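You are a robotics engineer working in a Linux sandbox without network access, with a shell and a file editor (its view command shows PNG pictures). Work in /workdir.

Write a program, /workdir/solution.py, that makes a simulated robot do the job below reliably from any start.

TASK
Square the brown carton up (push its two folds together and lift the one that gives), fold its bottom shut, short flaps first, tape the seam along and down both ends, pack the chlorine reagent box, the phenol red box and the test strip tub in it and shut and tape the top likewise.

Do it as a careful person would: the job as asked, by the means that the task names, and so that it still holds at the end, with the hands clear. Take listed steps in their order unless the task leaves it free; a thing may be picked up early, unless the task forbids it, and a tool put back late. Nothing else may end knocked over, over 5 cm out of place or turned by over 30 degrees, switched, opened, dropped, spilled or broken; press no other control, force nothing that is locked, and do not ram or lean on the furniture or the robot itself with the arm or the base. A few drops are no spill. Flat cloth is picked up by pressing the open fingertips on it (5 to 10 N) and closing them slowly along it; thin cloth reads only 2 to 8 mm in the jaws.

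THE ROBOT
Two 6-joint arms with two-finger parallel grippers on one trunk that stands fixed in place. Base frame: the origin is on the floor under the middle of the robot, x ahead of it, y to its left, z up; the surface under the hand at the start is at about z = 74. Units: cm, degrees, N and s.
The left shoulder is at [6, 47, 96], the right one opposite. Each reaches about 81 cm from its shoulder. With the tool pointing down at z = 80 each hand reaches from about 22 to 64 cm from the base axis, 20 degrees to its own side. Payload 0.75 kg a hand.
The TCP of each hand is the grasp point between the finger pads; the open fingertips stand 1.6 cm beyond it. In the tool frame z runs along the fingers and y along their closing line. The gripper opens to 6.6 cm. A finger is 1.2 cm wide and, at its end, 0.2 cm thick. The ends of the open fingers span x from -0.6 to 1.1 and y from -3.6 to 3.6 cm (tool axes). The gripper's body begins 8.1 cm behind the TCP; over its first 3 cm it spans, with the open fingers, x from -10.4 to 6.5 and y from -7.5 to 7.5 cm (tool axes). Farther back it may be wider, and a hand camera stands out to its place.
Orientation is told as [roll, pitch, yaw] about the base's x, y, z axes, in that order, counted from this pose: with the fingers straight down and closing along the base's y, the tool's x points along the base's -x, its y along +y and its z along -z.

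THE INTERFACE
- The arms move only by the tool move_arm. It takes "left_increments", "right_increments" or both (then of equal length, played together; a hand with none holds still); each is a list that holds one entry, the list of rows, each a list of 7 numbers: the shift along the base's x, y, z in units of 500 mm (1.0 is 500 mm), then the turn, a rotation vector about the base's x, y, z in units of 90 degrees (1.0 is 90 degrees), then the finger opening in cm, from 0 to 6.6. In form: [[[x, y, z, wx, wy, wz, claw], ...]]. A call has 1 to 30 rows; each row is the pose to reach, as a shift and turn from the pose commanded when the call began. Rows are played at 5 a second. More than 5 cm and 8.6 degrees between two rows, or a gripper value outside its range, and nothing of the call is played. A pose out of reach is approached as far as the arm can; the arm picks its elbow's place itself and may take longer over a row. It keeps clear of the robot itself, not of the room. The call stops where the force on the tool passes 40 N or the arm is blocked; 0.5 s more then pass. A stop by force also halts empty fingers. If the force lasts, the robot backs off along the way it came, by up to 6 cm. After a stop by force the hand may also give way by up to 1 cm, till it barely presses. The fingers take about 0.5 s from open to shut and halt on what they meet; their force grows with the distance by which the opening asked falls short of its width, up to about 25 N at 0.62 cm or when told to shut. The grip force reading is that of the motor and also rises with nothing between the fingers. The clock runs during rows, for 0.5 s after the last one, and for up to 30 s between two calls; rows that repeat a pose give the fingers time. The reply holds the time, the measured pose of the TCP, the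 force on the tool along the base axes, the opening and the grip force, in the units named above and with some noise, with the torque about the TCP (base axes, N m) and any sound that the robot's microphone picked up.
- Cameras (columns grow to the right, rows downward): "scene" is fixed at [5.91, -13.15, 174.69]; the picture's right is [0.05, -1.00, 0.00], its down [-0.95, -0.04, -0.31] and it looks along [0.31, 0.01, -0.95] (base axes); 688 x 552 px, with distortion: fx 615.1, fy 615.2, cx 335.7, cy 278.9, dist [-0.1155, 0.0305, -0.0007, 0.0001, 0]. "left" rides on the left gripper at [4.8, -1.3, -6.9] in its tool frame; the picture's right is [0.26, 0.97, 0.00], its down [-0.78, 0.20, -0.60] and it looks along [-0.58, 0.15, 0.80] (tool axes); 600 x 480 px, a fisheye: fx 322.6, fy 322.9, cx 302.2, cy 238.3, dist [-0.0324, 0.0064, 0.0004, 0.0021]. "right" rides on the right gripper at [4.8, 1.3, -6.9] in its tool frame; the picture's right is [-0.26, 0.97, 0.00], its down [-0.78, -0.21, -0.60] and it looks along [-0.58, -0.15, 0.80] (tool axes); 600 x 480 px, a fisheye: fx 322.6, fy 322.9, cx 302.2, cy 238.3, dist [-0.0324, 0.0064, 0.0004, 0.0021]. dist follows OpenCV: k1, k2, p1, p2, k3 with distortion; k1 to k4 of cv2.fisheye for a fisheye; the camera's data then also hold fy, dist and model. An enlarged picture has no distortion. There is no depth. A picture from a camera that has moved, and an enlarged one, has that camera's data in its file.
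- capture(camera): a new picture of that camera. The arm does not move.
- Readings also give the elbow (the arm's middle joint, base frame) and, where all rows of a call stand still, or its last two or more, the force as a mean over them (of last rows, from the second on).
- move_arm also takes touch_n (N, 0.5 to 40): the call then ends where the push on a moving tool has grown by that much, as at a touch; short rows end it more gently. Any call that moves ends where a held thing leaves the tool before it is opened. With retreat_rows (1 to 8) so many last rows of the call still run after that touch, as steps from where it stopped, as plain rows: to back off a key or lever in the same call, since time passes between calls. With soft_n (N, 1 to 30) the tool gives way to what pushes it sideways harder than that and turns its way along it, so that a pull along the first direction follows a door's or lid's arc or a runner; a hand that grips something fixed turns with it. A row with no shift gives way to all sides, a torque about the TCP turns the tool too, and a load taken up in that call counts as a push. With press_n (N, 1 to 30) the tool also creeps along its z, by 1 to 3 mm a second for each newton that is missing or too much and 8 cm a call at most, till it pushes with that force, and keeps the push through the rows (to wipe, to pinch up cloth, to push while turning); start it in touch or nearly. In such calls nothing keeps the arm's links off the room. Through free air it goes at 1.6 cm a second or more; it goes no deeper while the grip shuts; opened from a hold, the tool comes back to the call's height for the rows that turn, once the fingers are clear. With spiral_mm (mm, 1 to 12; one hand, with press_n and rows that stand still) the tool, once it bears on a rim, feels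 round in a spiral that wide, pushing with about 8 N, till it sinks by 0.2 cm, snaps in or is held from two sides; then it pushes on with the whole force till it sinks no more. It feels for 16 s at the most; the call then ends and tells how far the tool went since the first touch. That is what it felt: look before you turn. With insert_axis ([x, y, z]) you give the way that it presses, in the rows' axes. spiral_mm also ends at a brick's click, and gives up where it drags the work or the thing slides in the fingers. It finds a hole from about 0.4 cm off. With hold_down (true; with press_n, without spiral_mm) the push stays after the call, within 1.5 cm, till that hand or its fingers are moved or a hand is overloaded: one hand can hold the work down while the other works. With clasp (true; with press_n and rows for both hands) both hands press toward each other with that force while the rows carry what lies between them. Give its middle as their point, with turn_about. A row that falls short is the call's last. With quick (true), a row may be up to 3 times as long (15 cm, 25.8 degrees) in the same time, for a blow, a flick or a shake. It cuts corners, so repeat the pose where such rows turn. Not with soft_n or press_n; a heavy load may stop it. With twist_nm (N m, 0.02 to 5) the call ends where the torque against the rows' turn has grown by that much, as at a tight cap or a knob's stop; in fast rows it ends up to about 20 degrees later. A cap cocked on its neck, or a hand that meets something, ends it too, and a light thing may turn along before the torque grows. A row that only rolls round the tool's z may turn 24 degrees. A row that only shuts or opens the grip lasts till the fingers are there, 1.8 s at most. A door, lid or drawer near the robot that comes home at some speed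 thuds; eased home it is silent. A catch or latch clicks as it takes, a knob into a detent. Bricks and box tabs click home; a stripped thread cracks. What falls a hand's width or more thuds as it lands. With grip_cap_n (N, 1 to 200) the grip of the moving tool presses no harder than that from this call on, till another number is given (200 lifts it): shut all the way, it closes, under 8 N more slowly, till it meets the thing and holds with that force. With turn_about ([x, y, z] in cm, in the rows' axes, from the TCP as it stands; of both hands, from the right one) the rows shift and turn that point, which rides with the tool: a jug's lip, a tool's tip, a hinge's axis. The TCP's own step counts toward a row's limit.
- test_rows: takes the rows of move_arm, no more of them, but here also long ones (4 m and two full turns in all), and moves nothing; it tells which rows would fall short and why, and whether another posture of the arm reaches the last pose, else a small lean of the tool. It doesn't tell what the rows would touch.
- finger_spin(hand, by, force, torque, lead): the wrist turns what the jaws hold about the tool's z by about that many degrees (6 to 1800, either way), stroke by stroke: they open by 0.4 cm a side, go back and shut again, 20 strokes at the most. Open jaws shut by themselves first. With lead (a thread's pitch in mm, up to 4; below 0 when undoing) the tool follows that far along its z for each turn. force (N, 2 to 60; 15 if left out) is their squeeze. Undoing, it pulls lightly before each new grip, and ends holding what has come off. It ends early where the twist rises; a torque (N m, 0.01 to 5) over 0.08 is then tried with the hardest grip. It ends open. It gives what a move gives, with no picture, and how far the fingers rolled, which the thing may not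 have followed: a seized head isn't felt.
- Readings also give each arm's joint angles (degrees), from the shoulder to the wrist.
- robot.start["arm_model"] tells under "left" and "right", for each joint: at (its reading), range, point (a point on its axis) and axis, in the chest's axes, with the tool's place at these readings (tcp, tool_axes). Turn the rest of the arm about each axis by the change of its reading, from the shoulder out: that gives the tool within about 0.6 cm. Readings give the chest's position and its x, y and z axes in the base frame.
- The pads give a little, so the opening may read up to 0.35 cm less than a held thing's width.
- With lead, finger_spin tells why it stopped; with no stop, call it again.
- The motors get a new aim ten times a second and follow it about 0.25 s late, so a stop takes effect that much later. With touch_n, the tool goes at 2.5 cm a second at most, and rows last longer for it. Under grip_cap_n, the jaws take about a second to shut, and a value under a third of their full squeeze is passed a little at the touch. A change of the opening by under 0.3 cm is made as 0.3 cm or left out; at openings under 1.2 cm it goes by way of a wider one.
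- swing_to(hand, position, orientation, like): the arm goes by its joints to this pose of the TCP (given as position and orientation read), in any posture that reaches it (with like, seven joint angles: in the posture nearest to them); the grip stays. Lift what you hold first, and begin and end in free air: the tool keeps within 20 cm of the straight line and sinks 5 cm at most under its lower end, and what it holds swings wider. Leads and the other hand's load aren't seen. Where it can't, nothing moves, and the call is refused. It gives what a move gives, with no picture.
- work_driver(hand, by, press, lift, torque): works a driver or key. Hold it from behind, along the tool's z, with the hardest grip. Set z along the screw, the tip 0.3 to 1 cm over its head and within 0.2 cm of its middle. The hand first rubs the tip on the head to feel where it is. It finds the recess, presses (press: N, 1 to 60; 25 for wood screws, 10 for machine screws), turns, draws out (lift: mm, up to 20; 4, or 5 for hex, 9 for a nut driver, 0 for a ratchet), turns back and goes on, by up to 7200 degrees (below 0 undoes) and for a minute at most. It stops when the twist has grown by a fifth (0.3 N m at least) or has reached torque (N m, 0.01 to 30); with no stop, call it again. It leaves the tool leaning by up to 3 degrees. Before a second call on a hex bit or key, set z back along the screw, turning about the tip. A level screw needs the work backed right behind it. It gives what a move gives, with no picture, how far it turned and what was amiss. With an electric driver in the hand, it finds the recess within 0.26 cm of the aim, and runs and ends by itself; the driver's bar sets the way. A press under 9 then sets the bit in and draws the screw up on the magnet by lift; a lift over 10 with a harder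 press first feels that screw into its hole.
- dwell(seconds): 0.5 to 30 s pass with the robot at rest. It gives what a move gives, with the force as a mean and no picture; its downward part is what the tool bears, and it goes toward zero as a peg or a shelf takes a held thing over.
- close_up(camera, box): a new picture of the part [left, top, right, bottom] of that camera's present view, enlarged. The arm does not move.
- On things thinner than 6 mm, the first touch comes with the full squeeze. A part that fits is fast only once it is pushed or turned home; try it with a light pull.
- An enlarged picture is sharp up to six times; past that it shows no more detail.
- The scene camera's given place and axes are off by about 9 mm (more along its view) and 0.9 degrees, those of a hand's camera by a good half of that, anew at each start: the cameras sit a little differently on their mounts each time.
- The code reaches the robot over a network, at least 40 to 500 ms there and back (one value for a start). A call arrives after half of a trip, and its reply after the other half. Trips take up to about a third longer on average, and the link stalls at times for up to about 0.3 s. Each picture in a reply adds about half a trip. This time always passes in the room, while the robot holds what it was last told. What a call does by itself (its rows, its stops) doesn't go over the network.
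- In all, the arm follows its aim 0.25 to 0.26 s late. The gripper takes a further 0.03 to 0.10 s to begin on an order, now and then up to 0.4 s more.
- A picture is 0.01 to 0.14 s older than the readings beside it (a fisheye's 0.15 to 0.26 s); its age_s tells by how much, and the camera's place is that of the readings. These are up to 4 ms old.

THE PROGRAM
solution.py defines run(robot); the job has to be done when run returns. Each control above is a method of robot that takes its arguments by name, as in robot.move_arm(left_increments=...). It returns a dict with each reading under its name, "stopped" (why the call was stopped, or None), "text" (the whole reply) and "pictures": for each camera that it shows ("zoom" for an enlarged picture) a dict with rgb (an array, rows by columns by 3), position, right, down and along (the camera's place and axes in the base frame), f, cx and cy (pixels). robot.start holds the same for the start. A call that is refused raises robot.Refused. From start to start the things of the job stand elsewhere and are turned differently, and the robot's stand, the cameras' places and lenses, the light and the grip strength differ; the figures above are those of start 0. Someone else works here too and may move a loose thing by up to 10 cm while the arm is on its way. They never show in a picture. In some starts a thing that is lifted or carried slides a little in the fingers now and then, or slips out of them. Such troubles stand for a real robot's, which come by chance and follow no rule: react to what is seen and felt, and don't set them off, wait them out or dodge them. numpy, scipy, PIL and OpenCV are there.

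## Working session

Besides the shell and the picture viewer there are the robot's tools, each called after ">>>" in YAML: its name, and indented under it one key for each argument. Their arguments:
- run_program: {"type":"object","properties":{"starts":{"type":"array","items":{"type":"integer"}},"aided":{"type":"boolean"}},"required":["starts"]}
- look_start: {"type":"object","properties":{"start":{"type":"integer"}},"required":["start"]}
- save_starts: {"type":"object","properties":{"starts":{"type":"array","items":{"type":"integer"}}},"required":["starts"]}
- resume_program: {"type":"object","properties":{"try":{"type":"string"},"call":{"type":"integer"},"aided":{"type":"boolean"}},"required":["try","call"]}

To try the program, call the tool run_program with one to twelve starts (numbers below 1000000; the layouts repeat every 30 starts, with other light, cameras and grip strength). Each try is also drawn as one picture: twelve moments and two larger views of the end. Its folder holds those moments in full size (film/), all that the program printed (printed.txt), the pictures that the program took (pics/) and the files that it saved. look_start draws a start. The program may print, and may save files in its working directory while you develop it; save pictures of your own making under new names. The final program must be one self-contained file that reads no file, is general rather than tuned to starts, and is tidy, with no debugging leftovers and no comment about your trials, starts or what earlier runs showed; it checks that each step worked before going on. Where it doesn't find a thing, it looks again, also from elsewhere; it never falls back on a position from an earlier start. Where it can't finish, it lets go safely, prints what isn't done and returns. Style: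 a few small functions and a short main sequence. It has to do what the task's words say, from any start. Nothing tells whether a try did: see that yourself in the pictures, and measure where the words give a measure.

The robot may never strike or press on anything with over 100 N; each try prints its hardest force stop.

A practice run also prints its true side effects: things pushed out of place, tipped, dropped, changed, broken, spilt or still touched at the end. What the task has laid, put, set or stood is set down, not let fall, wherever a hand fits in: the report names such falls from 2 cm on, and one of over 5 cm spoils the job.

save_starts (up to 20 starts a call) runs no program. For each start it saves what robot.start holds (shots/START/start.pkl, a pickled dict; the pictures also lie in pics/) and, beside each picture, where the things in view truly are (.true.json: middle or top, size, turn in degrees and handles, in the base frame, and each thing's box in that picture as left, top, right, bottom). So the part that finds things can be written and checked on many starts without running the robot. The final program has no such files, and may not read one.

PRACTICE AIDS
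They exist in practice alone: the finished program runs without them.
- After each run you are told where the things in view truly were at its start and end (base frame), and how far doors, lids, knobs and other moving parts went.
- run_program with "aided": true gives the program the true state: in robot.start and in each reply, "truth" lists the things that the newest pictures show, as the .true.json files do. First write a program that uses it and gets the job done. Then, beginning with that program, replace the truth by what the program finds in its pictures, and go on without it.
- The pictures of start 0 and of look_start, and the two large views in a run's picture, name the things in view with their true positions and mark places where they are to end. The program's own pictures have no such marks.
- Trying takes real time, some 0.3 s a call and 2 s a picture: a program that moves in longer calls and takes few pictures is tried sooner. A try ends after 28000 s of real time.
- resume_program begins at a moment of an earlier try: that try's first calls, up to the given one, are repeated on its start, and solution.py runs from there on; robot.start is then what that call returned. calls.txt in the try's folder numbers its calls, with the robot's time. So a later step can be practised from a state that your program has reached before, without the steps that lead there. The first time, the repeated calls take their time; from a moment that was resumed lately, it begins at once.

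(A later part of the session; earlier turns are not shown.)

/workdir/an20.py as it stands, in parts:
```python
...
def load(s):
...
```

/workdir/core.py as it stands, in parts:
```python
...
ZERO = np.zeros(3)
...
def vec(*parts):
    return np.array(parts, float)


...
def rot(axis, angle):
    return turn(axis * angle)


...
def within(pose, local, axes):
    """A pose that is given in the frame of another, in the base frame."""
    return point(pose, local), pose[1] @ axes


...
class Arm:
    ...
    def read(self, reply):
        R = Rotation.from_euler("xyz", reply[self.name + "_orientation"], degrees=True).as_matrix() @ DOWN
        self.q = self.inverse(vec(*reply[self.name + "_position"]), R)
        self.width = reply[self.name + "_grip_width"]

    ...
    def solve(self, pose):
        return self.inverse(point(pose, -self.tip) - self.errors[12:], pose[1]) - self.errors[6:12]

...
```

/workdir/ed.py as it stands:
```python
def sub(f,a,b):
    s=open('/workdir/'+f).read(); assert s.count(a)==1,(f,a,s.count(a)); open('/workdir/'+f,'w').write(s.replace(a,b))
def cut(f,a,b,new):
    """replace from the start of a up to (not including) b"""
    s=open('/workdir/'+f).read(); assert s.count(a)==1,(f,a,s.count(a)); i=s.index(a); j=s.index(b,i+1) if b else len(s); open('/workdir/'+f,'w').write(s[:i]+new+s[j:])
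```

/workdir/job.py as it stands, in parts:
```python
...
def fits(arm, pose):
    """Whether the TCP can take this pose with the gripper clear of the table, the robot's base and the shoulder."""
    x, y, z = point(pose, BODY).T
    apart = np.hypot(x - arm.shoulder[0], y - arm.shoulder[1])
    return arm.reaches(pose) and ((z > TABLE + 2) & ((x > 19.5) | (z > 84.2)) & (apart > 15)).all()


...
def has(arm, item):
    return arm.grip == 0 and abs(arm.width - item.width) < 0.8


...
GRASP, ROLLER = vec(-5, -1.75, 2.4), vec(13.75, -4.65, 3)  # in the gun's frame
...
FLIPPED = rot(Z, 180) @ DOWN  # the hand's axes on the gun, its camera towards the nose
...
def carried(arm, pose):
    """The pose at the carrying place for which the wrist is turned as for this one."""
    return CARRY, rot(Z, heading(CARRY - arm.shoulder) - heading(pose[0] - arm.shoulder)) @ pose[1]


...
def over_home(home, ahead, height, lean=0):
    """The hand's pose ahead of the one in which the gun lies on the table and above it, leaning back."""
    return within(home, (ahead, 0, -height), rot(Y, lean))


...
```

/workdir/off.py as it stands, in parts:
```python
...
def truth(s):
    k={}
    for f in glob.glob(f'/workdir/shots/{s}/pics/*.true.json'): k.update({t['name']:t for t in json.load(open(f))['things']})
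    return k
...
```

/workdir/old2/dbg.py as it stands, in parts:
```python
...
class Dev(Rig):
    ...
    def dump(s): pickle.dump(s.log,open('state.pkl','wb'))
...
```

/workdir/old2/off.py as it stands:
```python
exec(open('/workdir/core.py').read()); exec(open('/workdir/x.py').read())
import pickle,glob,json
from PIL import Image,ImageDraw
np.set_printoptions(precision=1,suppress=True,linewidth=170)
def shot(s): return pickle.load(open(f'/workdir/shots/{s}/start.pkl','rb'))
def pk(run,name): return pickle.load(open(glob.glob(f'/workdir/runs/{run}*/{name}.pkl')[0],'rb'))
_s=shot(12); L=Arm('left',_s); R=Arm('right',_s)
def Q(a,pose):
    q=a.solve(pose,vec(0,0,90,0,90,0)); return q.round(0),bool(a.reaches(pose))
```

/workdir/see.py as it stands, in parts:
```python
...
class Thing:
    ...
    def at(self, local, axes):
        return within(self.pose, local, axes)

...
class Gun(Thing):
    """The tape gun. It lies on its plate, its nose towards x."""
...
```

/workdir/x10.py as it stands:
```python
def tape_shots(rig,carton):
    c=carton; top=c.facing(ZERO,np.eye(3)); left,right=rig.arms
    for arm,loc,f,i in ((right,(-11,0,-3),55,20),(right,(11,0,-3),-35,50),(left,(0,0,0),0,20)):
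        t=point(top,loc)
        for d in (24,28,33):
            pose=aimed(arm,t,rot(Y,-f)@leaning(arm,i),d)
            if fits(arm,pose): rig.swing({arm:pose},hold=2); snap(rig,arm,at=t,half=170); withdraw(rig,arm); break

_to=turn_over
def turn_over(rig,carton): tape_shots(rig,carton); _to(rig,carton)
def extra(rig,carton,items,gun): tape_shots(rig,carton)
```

View /workdir/v/m.jpg

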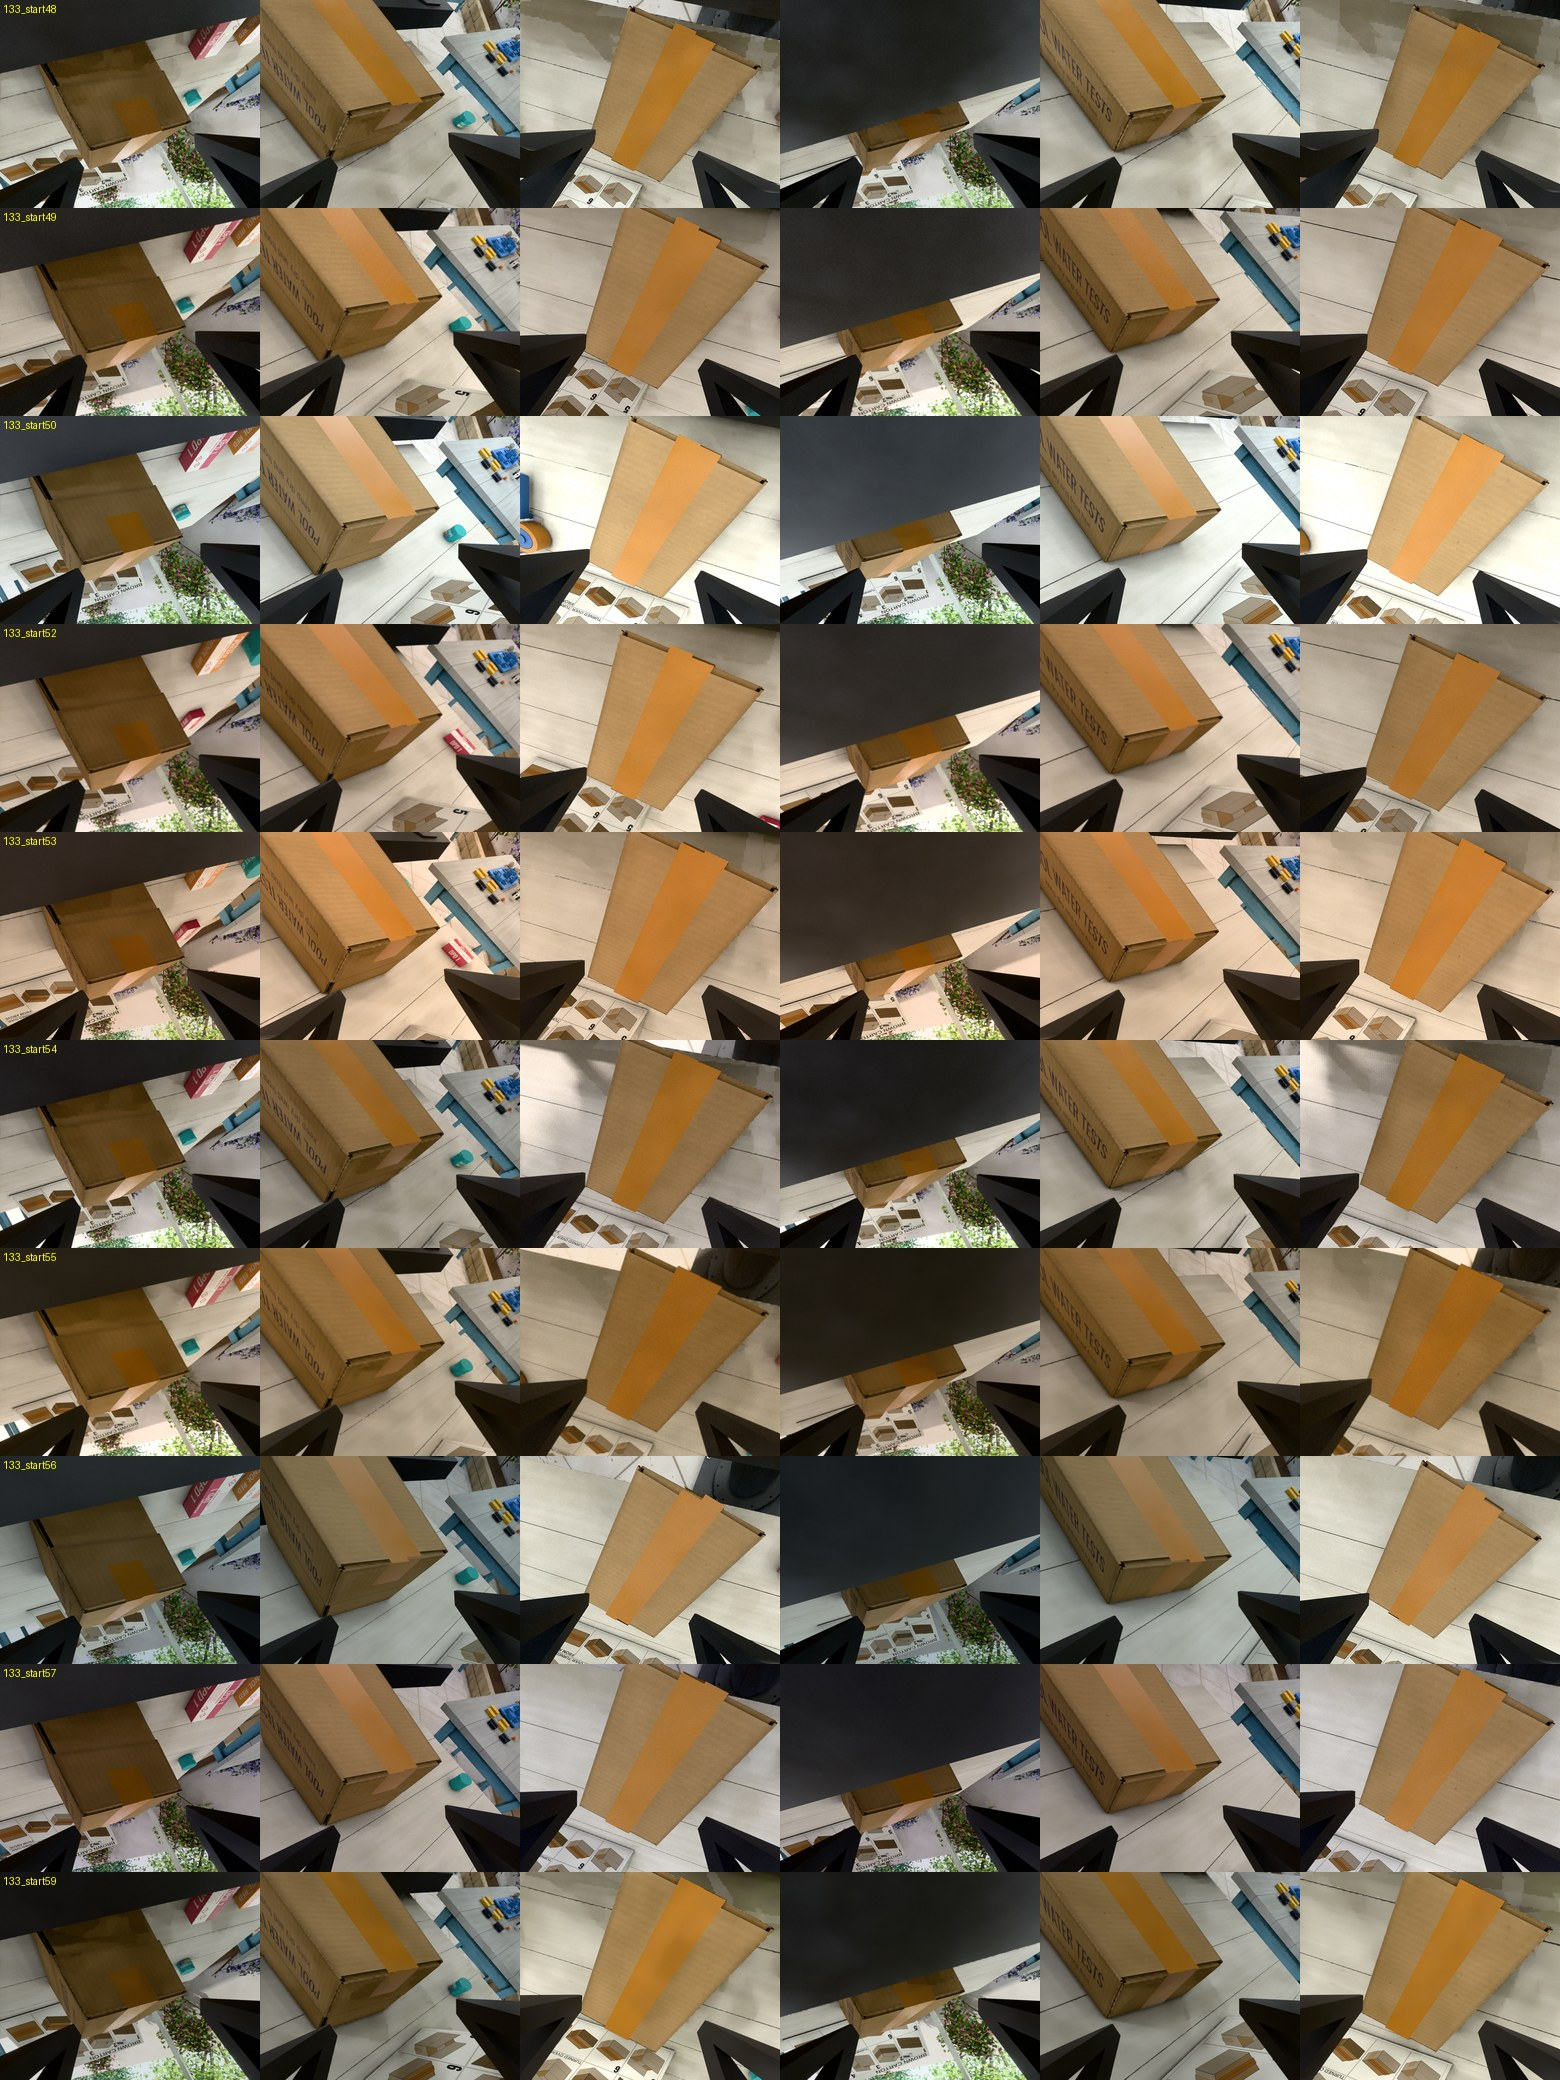

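```bash
cd /workdir; cat > an64.py <<'E'
from off import *
import os
exec(open('job.py').read())
G={}
for s in sorted(map(int,os.listdir('shots'))):
    t=truth(s).get('blue tape gun')
    if t: G[s%30]=vec(*t['centre'][:2],t['yaw'])
import re
for r in glob.glob('runs/13[23]_*'):
    for f in sorted(glob.glob(r+'/f03*.pkl'))[::-1]:
        d=pickle.load(open(f,'rb'))
        if d['name']=='tape gun' and not d['x'][:2].any(): t=d['known'].get('blue tape gun'); t and G.setdefault(int(r.split('start')[1])%30,vec(*t['centre'][:2],t['yaw']))
pickle.dump(G,open('v/guns.pkl','wb'))
for s in sorted(G):
    g=Gun(); g.x=G[s]
    holds=[(GRASP - X * 1.5, rot(Z, twist) @ FLIPPED) for twist in (0, 4, -4, 8, -8, 12, -12)]
    h=max(holds, key=lambda hold: abs(R.solve(g.at(*hold))[5]) < 168); home=g.at(h[0]+X*2.5,h[1])
    o=''
    for l in (20,32):
        P=[within(carried(R,home),ZERO,rot(Y,l)),over_home(home,2,18,l),over_home(home,2.8,11,l),over_home(home,2.8,10,20),over_home(home,0.8,5,10),home]
        o+=f' | {l}: '+' '.join(('' if fits(R,p) else '!')+'%d,%d,%d'%tuple(R.solve(p)[3:]) for p in P[:3 if l>20 else 6])
    print(s,g.x,o)
E
python3 an64.py
```

```text
0 [ 45.8 -59.1  10. ]  | 20: 14,62,135 15,50,135 18,37,131 19,36,130 9,36,138 0,39,148 | 32: !27,53,121 32,39,118 44,28,104
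1 [ 40.5 -58.8  10. ]  | 20: 15,63,131 16,49,130 21,35,124 22,34,123 11,32,133 0,33,145 | 32: !29,55,117 34,41,112 48,29,95
2 [ 50.2 -53.9  -8. ]  | 20: 7,58,157 8,47,158 10,35,155 10,33,155 4,36,159 0,42,164 | 32: !16,46,148 19,31,146 30,19,134
3 [ 51.2 -43.9 -10. ]  | 20: -6,58,-161 -6,47,-161 -8,34,-159 -8,33,-159 -3,36,-163 0,42,-167 | 32: -14,45,-153 -16,31,-151 -26,18,-140
4 [ 45.  -63.2  31. ]  | 20: 19,71,103 20,61,105 23,49,101 24,48,100 12,44,108 0,43,120 | 32: 33,69,90 36,57,91 41,47,82
5 [ 45.9 -61.9  16. ]  | 20: 17,65,122 17,54,124 21,42,119 22,40,118 10,40,127 0,41,138 | 32: 31,59,109 34,46,107 44,35,96
6 [ 49.5 -67.2  24. ]  | 20: 19,69,109 19,63,113 21,52,109 21,51,109 10,49,116 0,50,125 | 32: 33,66,95 34,57,100 39,47,92
7 [ 40.5 -58.8  10. ]  | 20: 15,63,131 16,49,130 21,35,124 22,34,123 11,32,133 0,33,145 | 32: !29,55,117 34,41,112 48,29,95
8 [ 44.5 -54.4   5. ]  | 20: 9,59,150 10,46,150 14,32,146 14,30,145 6,32,152 0,36,159 | 32: !20,48,140 25,33,135 41,20,118
9 [ 47.6 -51.7  10. ]  | 20: 10,59,150 10,47,150 13,34,147 14,32,146 6,35,152 0,39,159 | 32: !20,48,139 25,33,135 38,21,121
11 [ 51.7 -50.9  -3. ]  | 20: 6,58,161 6,47,162 8,35,160 8,33,160 3,37,163 0,43,167 | 32: 13,45,154 15,31,153 25,19,143
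12 [ 39.7 -50.7   2. ]  | 20: 6,58,161 7,44,160 10,28,157 11,26,156 5,27,161 0,29,167 | 32: 13,45,154 18,30,149 37,14,128
13 [ 44.2 -63.  -14. ]  | 20: 6,58,162 6,45,162 8,32,159 9,30,159 4,33,163 0,38,167 | 32: 13,44,154 16,29,151 29,16,138
15 [ 49.  -48.1  21. ]  | 20: 12,60,141 13,49,142 16,37,138 17,35,137 7,37,145 0,41,153 | 32: !25,51,129 29,37,126 41,26,112
16 [ 42.4 -51.1  -4. ]  | 20: 6,58,159 7,44,159 10,29,155 11,27,155 5,29,160 0,32,166 | 32: !14,45,151 19,30,147 37,15,128
17 [ 43.6 -65.8   3. ]  | 20: 15,62,131 16,51,132 19,39,128 20,37,127 9,37,135 0,40,145 | 32: !29,55,118 33,41,115 44,30,102
18 [ 51.9 -61.7  12. ]  | 20: 15,62,132 14,54,135 17,44,131 17,42,131 8,44,138 0,48,145 | 32: !28,55,118 30,43,120 38,33,110
19 [ 39.6 -63.    2. ]  | 20: 14,62,133 16,49,132 20,35,127 21,33,126 10,33,135 0,34,146 | 32: !28,54,120 33,40,114 48,28,98
20 [ 49.8 -45.3  -8. ]  | 20: -6,58,-161 -6,46,-161 -8,33,-159 -9,32,-158 -4,35,-163 0,40,-167 | 32: -13,45,-153 -16,30,-151 -28,17,-139
21 [ 40.5 -58.8  10. ]  | 20: 15,63,131 16,49,130 21,35,124 22,34,123 11,32,133 0,33,145 | 32: !29,55,117 34,41,112 48,29,95
22 [ 41.8 -60.2 -10. ]  | 20: 7,58,159 7,44,158 10,30,155 11,28,154 5,30,160 0,34,165 | 32: !15,45,150 19,30,146 36,16,129
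23 [ 37.6 -64.3  12. ]  | 20: 18,66,116 20,53,115 24,40,109 25,38,108 13,35,118 0,34,132 | 32: 32,62,102 37,48,97 47,37,84
24 [ 41.  -60.3   0. ]  | 20: 12,60,143 13,47,142 17,33,137 18,31,136 8,31,144 0,34,154 | 32: !24,50,130 30,35,125 46,23,107
25 [ 57.4 -56.1  26. ]  | 20: 16,64,124 15,61,129 17,51,126 18,49,126 8,51,132 0,55,139 | 32: 31,58,110 30,50,116 35,41,109
26 [ 44.2 -67.   37. ]  | 20: 20,75,92 21,66,95 23,55,91 24,54,90 12,48,97 0,45,109 | 32: 33,75,81 35,65,83 39,56,76
27 [ 55.9 -64.   28. ]  | 20: 18,68,112 17,66,118 19,56,115 19,55,115 9,55,121 0,58,128 | 32: 33,65,98 32,58,106 36,49,100
28 [ 47.5 -45.3 -11. ]  | 20: -6,58,-162 -6,45,-162 -8,32,-159 -9,30,-159 -4,33,-163 0,37,-167 | 32: -13,44,-155 -16,29,-151 -29,16,-138
29 [ 31.4 -56.2  32. ]  | 20: 20,71,101 22,58,98 27,43,90 28,41,89 17,32,99 0,25,118 | 32: 33,70,89 37,59,80 46,45,67
```

```bash
cd /workdir; python3 - <<'E'
from ed import *
sub('job.py',"arm.grip == 0 and abs(arm.width - item.width) < 0.8","arm.grip == 0 and 1.5 < arm.width < item.width + 0.8")
E
cat dry.py | head -80; python3 mk.py -c 1600 x1.py x10.py | tail -3; python3 dry.py $(seq 0 29) 2>&1 | grep -v CLEAR | tail -40 | cut -c1-200
```

```text
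"""Runs solution.py against a mock that only follows the commands."""
import sys,pickle,glob,os,io,json,contextlib,numpy as np,runpy
os.makedirs('/tmp/dry',exist_ok=True); os.chdir('/tmp/dry')
for s in (sys.argv[1:] or ['12']):
    g=runpy.run_path('/workdir/solution.py'); g=g['run'].__globals__; vec=g['vec']
    st=pickle.load(open(f'/workdir/shots/{int(s)%30}/start.pkl','rb')); known=json.load(open('/workdir/v/layouts.json'))[str(int(s)%30)]
    class Mock:
        Refused=ZeroDivisionError
        def __init__(s): s.start=dict(st,truth=[])
        def __getattr__(s,n):
            def f(**k):
                for v in (k.get('left_increments'),k.get('right_increments')):
                    if v:
                        a=np.vstack([np.zeros(7),v[0]]); r=g['Rotation'].from_rotvec(a[:,3:6]*90,degrees=True)
                        assert np.linalg.norm(np.diff(a[:,:3],axis=0),axis=1).max()*50<5 and np.degrees((r[1:]*r[:-1].inv()).magnitude()).max()<8.6,'row too long'
                return dict(s.start,stopped=None,text='',pictures=dict(st['pictures'],zoom=st['pictures']['scene']))
            return f
    rd=g['Arm'].read
    def read(s,r):
        if not hasattr(s,'joints'): return rd(s,r)
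        s.q=s.joints; s.width=s.grip or getattr(g['D'],'width',0)
    g['Arm'].read=read
    def find(th,views,*a,**k):
        if not th.x[:2].any(): th.x[:3]=known[th.name]
        if hasattr(th,'width'): g['D'].width=th.width
        if th.name=='carton' and len(th.x)==4 and g['D'].calls>getattr(g['D'],'bore',1e9): th.x[:3]=44.2,-1,-2
        import traceback
        if th.name=='carton' and len(th.x)==4 and th.x[3]<6 and 'square' in [f.name for f in traceback.extract_stack()]:
            g['D'].sq=getattr(g['D'],'sq',0)+1
            if g['D'].sq>3: th.x[3]=10
        return 0
    g['Thing'].find=find
    g['Thing'].stayed=lambda *a:True
    def guesses(th,views,*a): find(th,views); return [th.x]
    g['Thing'].guesses=guesses
    def bear(rig,arm,force,most,**k): rig.go(arm,push=force); g['D'].bore=g['D'].calls
    g['Rig'].bear=bear
    g['Rig'].look=lambda s,*c:[]
    g['fit']=lambda v,m,x,*a,**k:(np.array(x,float),1)
    g['keep']=lambda *a,**k:0; g['snap']=g['scene']=g['gtrue']=lambda *a,**k:0; g['STRICT']=1
    if os.path.exists('/workdir/dry_extra.py'): exec(open('/workdir/dry_extra.py').read())
    o=io.StringIO()
    g['LOG']=o
    try:
        with contextlib.redirect_stdout(o): g['run'](Mock())
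    finally:
        L=o.getvalue().split('\n'); bad=[l for l in L if any(w in l for w in ('CRASH','RANGE','TROUBLE','GAVE','CLEAR'))]
        if os.environ.get('VERBOSE'): print(o.getvalue())
        print(s,'dry',[l for l in L if '==' in l][-1:],*bad[:5],sep='\n ' if bad else ' ')
 ['[0] == 0 find the carton t=0']
 [25] TROUBLE the carton is nowhere to be seen ['calibrate', 'glimpse']
 
20
 dry
 ['[0] == 0 find the carton t=0']
 [25] TROUBLE the carton is nowhere to be seen ['calibrate', 'glimpse']
21
 dry
 ['[0] == 0 find the carton t=0']
 [25] TROUBLE the carton is nowhere to be seen ['calibrate', 'glimpse']
22
 dry
 ['[0] == 0 find the carton t=0']
 [25] TROUBLE the carton is nowhere to be seen ['calibrate', 'glimpse']
23
 dry
 ['[0] == 0 find the carton t=0']
 [25] TROUBLE the carton is nowhere to be seen ['calibrate', 'glimpse']
24
 dry
 ['[0] == 0 find the carton t=0']
 [25] TROUBLE the carton is nowhere to be seen ['calibrate', 'glimpse']
25
 dry
 ['[0] == 0 find the carton t=0']
 [25] TROUBLE the carton is nowhere to be seen ['calibrate', 'glimpse']
26
 dry
 ['[0] == 0 find the carton t=0']
 [25] TROUBLE the carton is nowhere to be seen ['calibrate', 'glimpse']
27
 dry
 ['[0] == 0 find the carton t=0']
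 [25] TROUBLE the carton is nowhere to be seen ['calibrate', 'glimpse']
28
 dry
 ['[0] == 0 find the carton t=0']
 [25] TROUBLE the carton is nowhere to be seen ['calibrate', 'glimpse']
29
 dry
 ['[0] == 0 find the carton t=0']
 [25] TROUBLE the carton is nowhere to be seen ['calibrate', 'glimpse']
```

```bash
cd /workdir; sed -i "s/    g\['Thing'\].guesses=guesses/    g['Thing'].guesses=guesses; g['climb']=lambda v,m,x,s:(2000,x)/" dry.py; python3 dry.py $(seq 0 29) 2>&1 | grep -v CLEAR | tr '\n' ' ' | sed 's/  */ /g' | cut -c1-2500
```

```text
0 dry ['[433] == end t=0'] 1 dry ['[437] == end t=0'] 2 dry ['[440] == end t=0'] 3 dry ['[442] == end t=0'] 4 dry ['[431] == end t=0'] 5 dry ['[438] == end t=0'] 6 dry ['[436] == end t=0'] 7 dry ['[445] == end t=0'] 8 dry ['[437] == end t=0'] 9 dry ['[436] == end t=0'] 10 dry ['[431] == end t=0'] 11 dry ['[435] == end t=0'] 12 dry ['[441] == end t=0'] 13 dry ['[437] == end t=0'] 14 dry ['[442] == end t=0'] 15 dry ['[441] == end t=0'] 16 dry ['[441] == end t=0'] 17 dry ['[447] == end t=0'] 18 dry ['[441] == end t=0'] 19 dry ['[429] == end t=0'] 20 dry ['[438] == end t=0'] 21 dry ['[439] == end t=0'] 22 dry ['[442] == end t=0'] 23 dry ['[437] == end t=0'] 24 dry ['[439] == end t=0'] 25 dry ['[438] == end t=0'] 26 dry ['[433] == end t=0'] 27 dry ['[447] == end t=0'] 28 dry ['[440] == end t=0'] 29 dry ['[437] == end t=0'] 
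```

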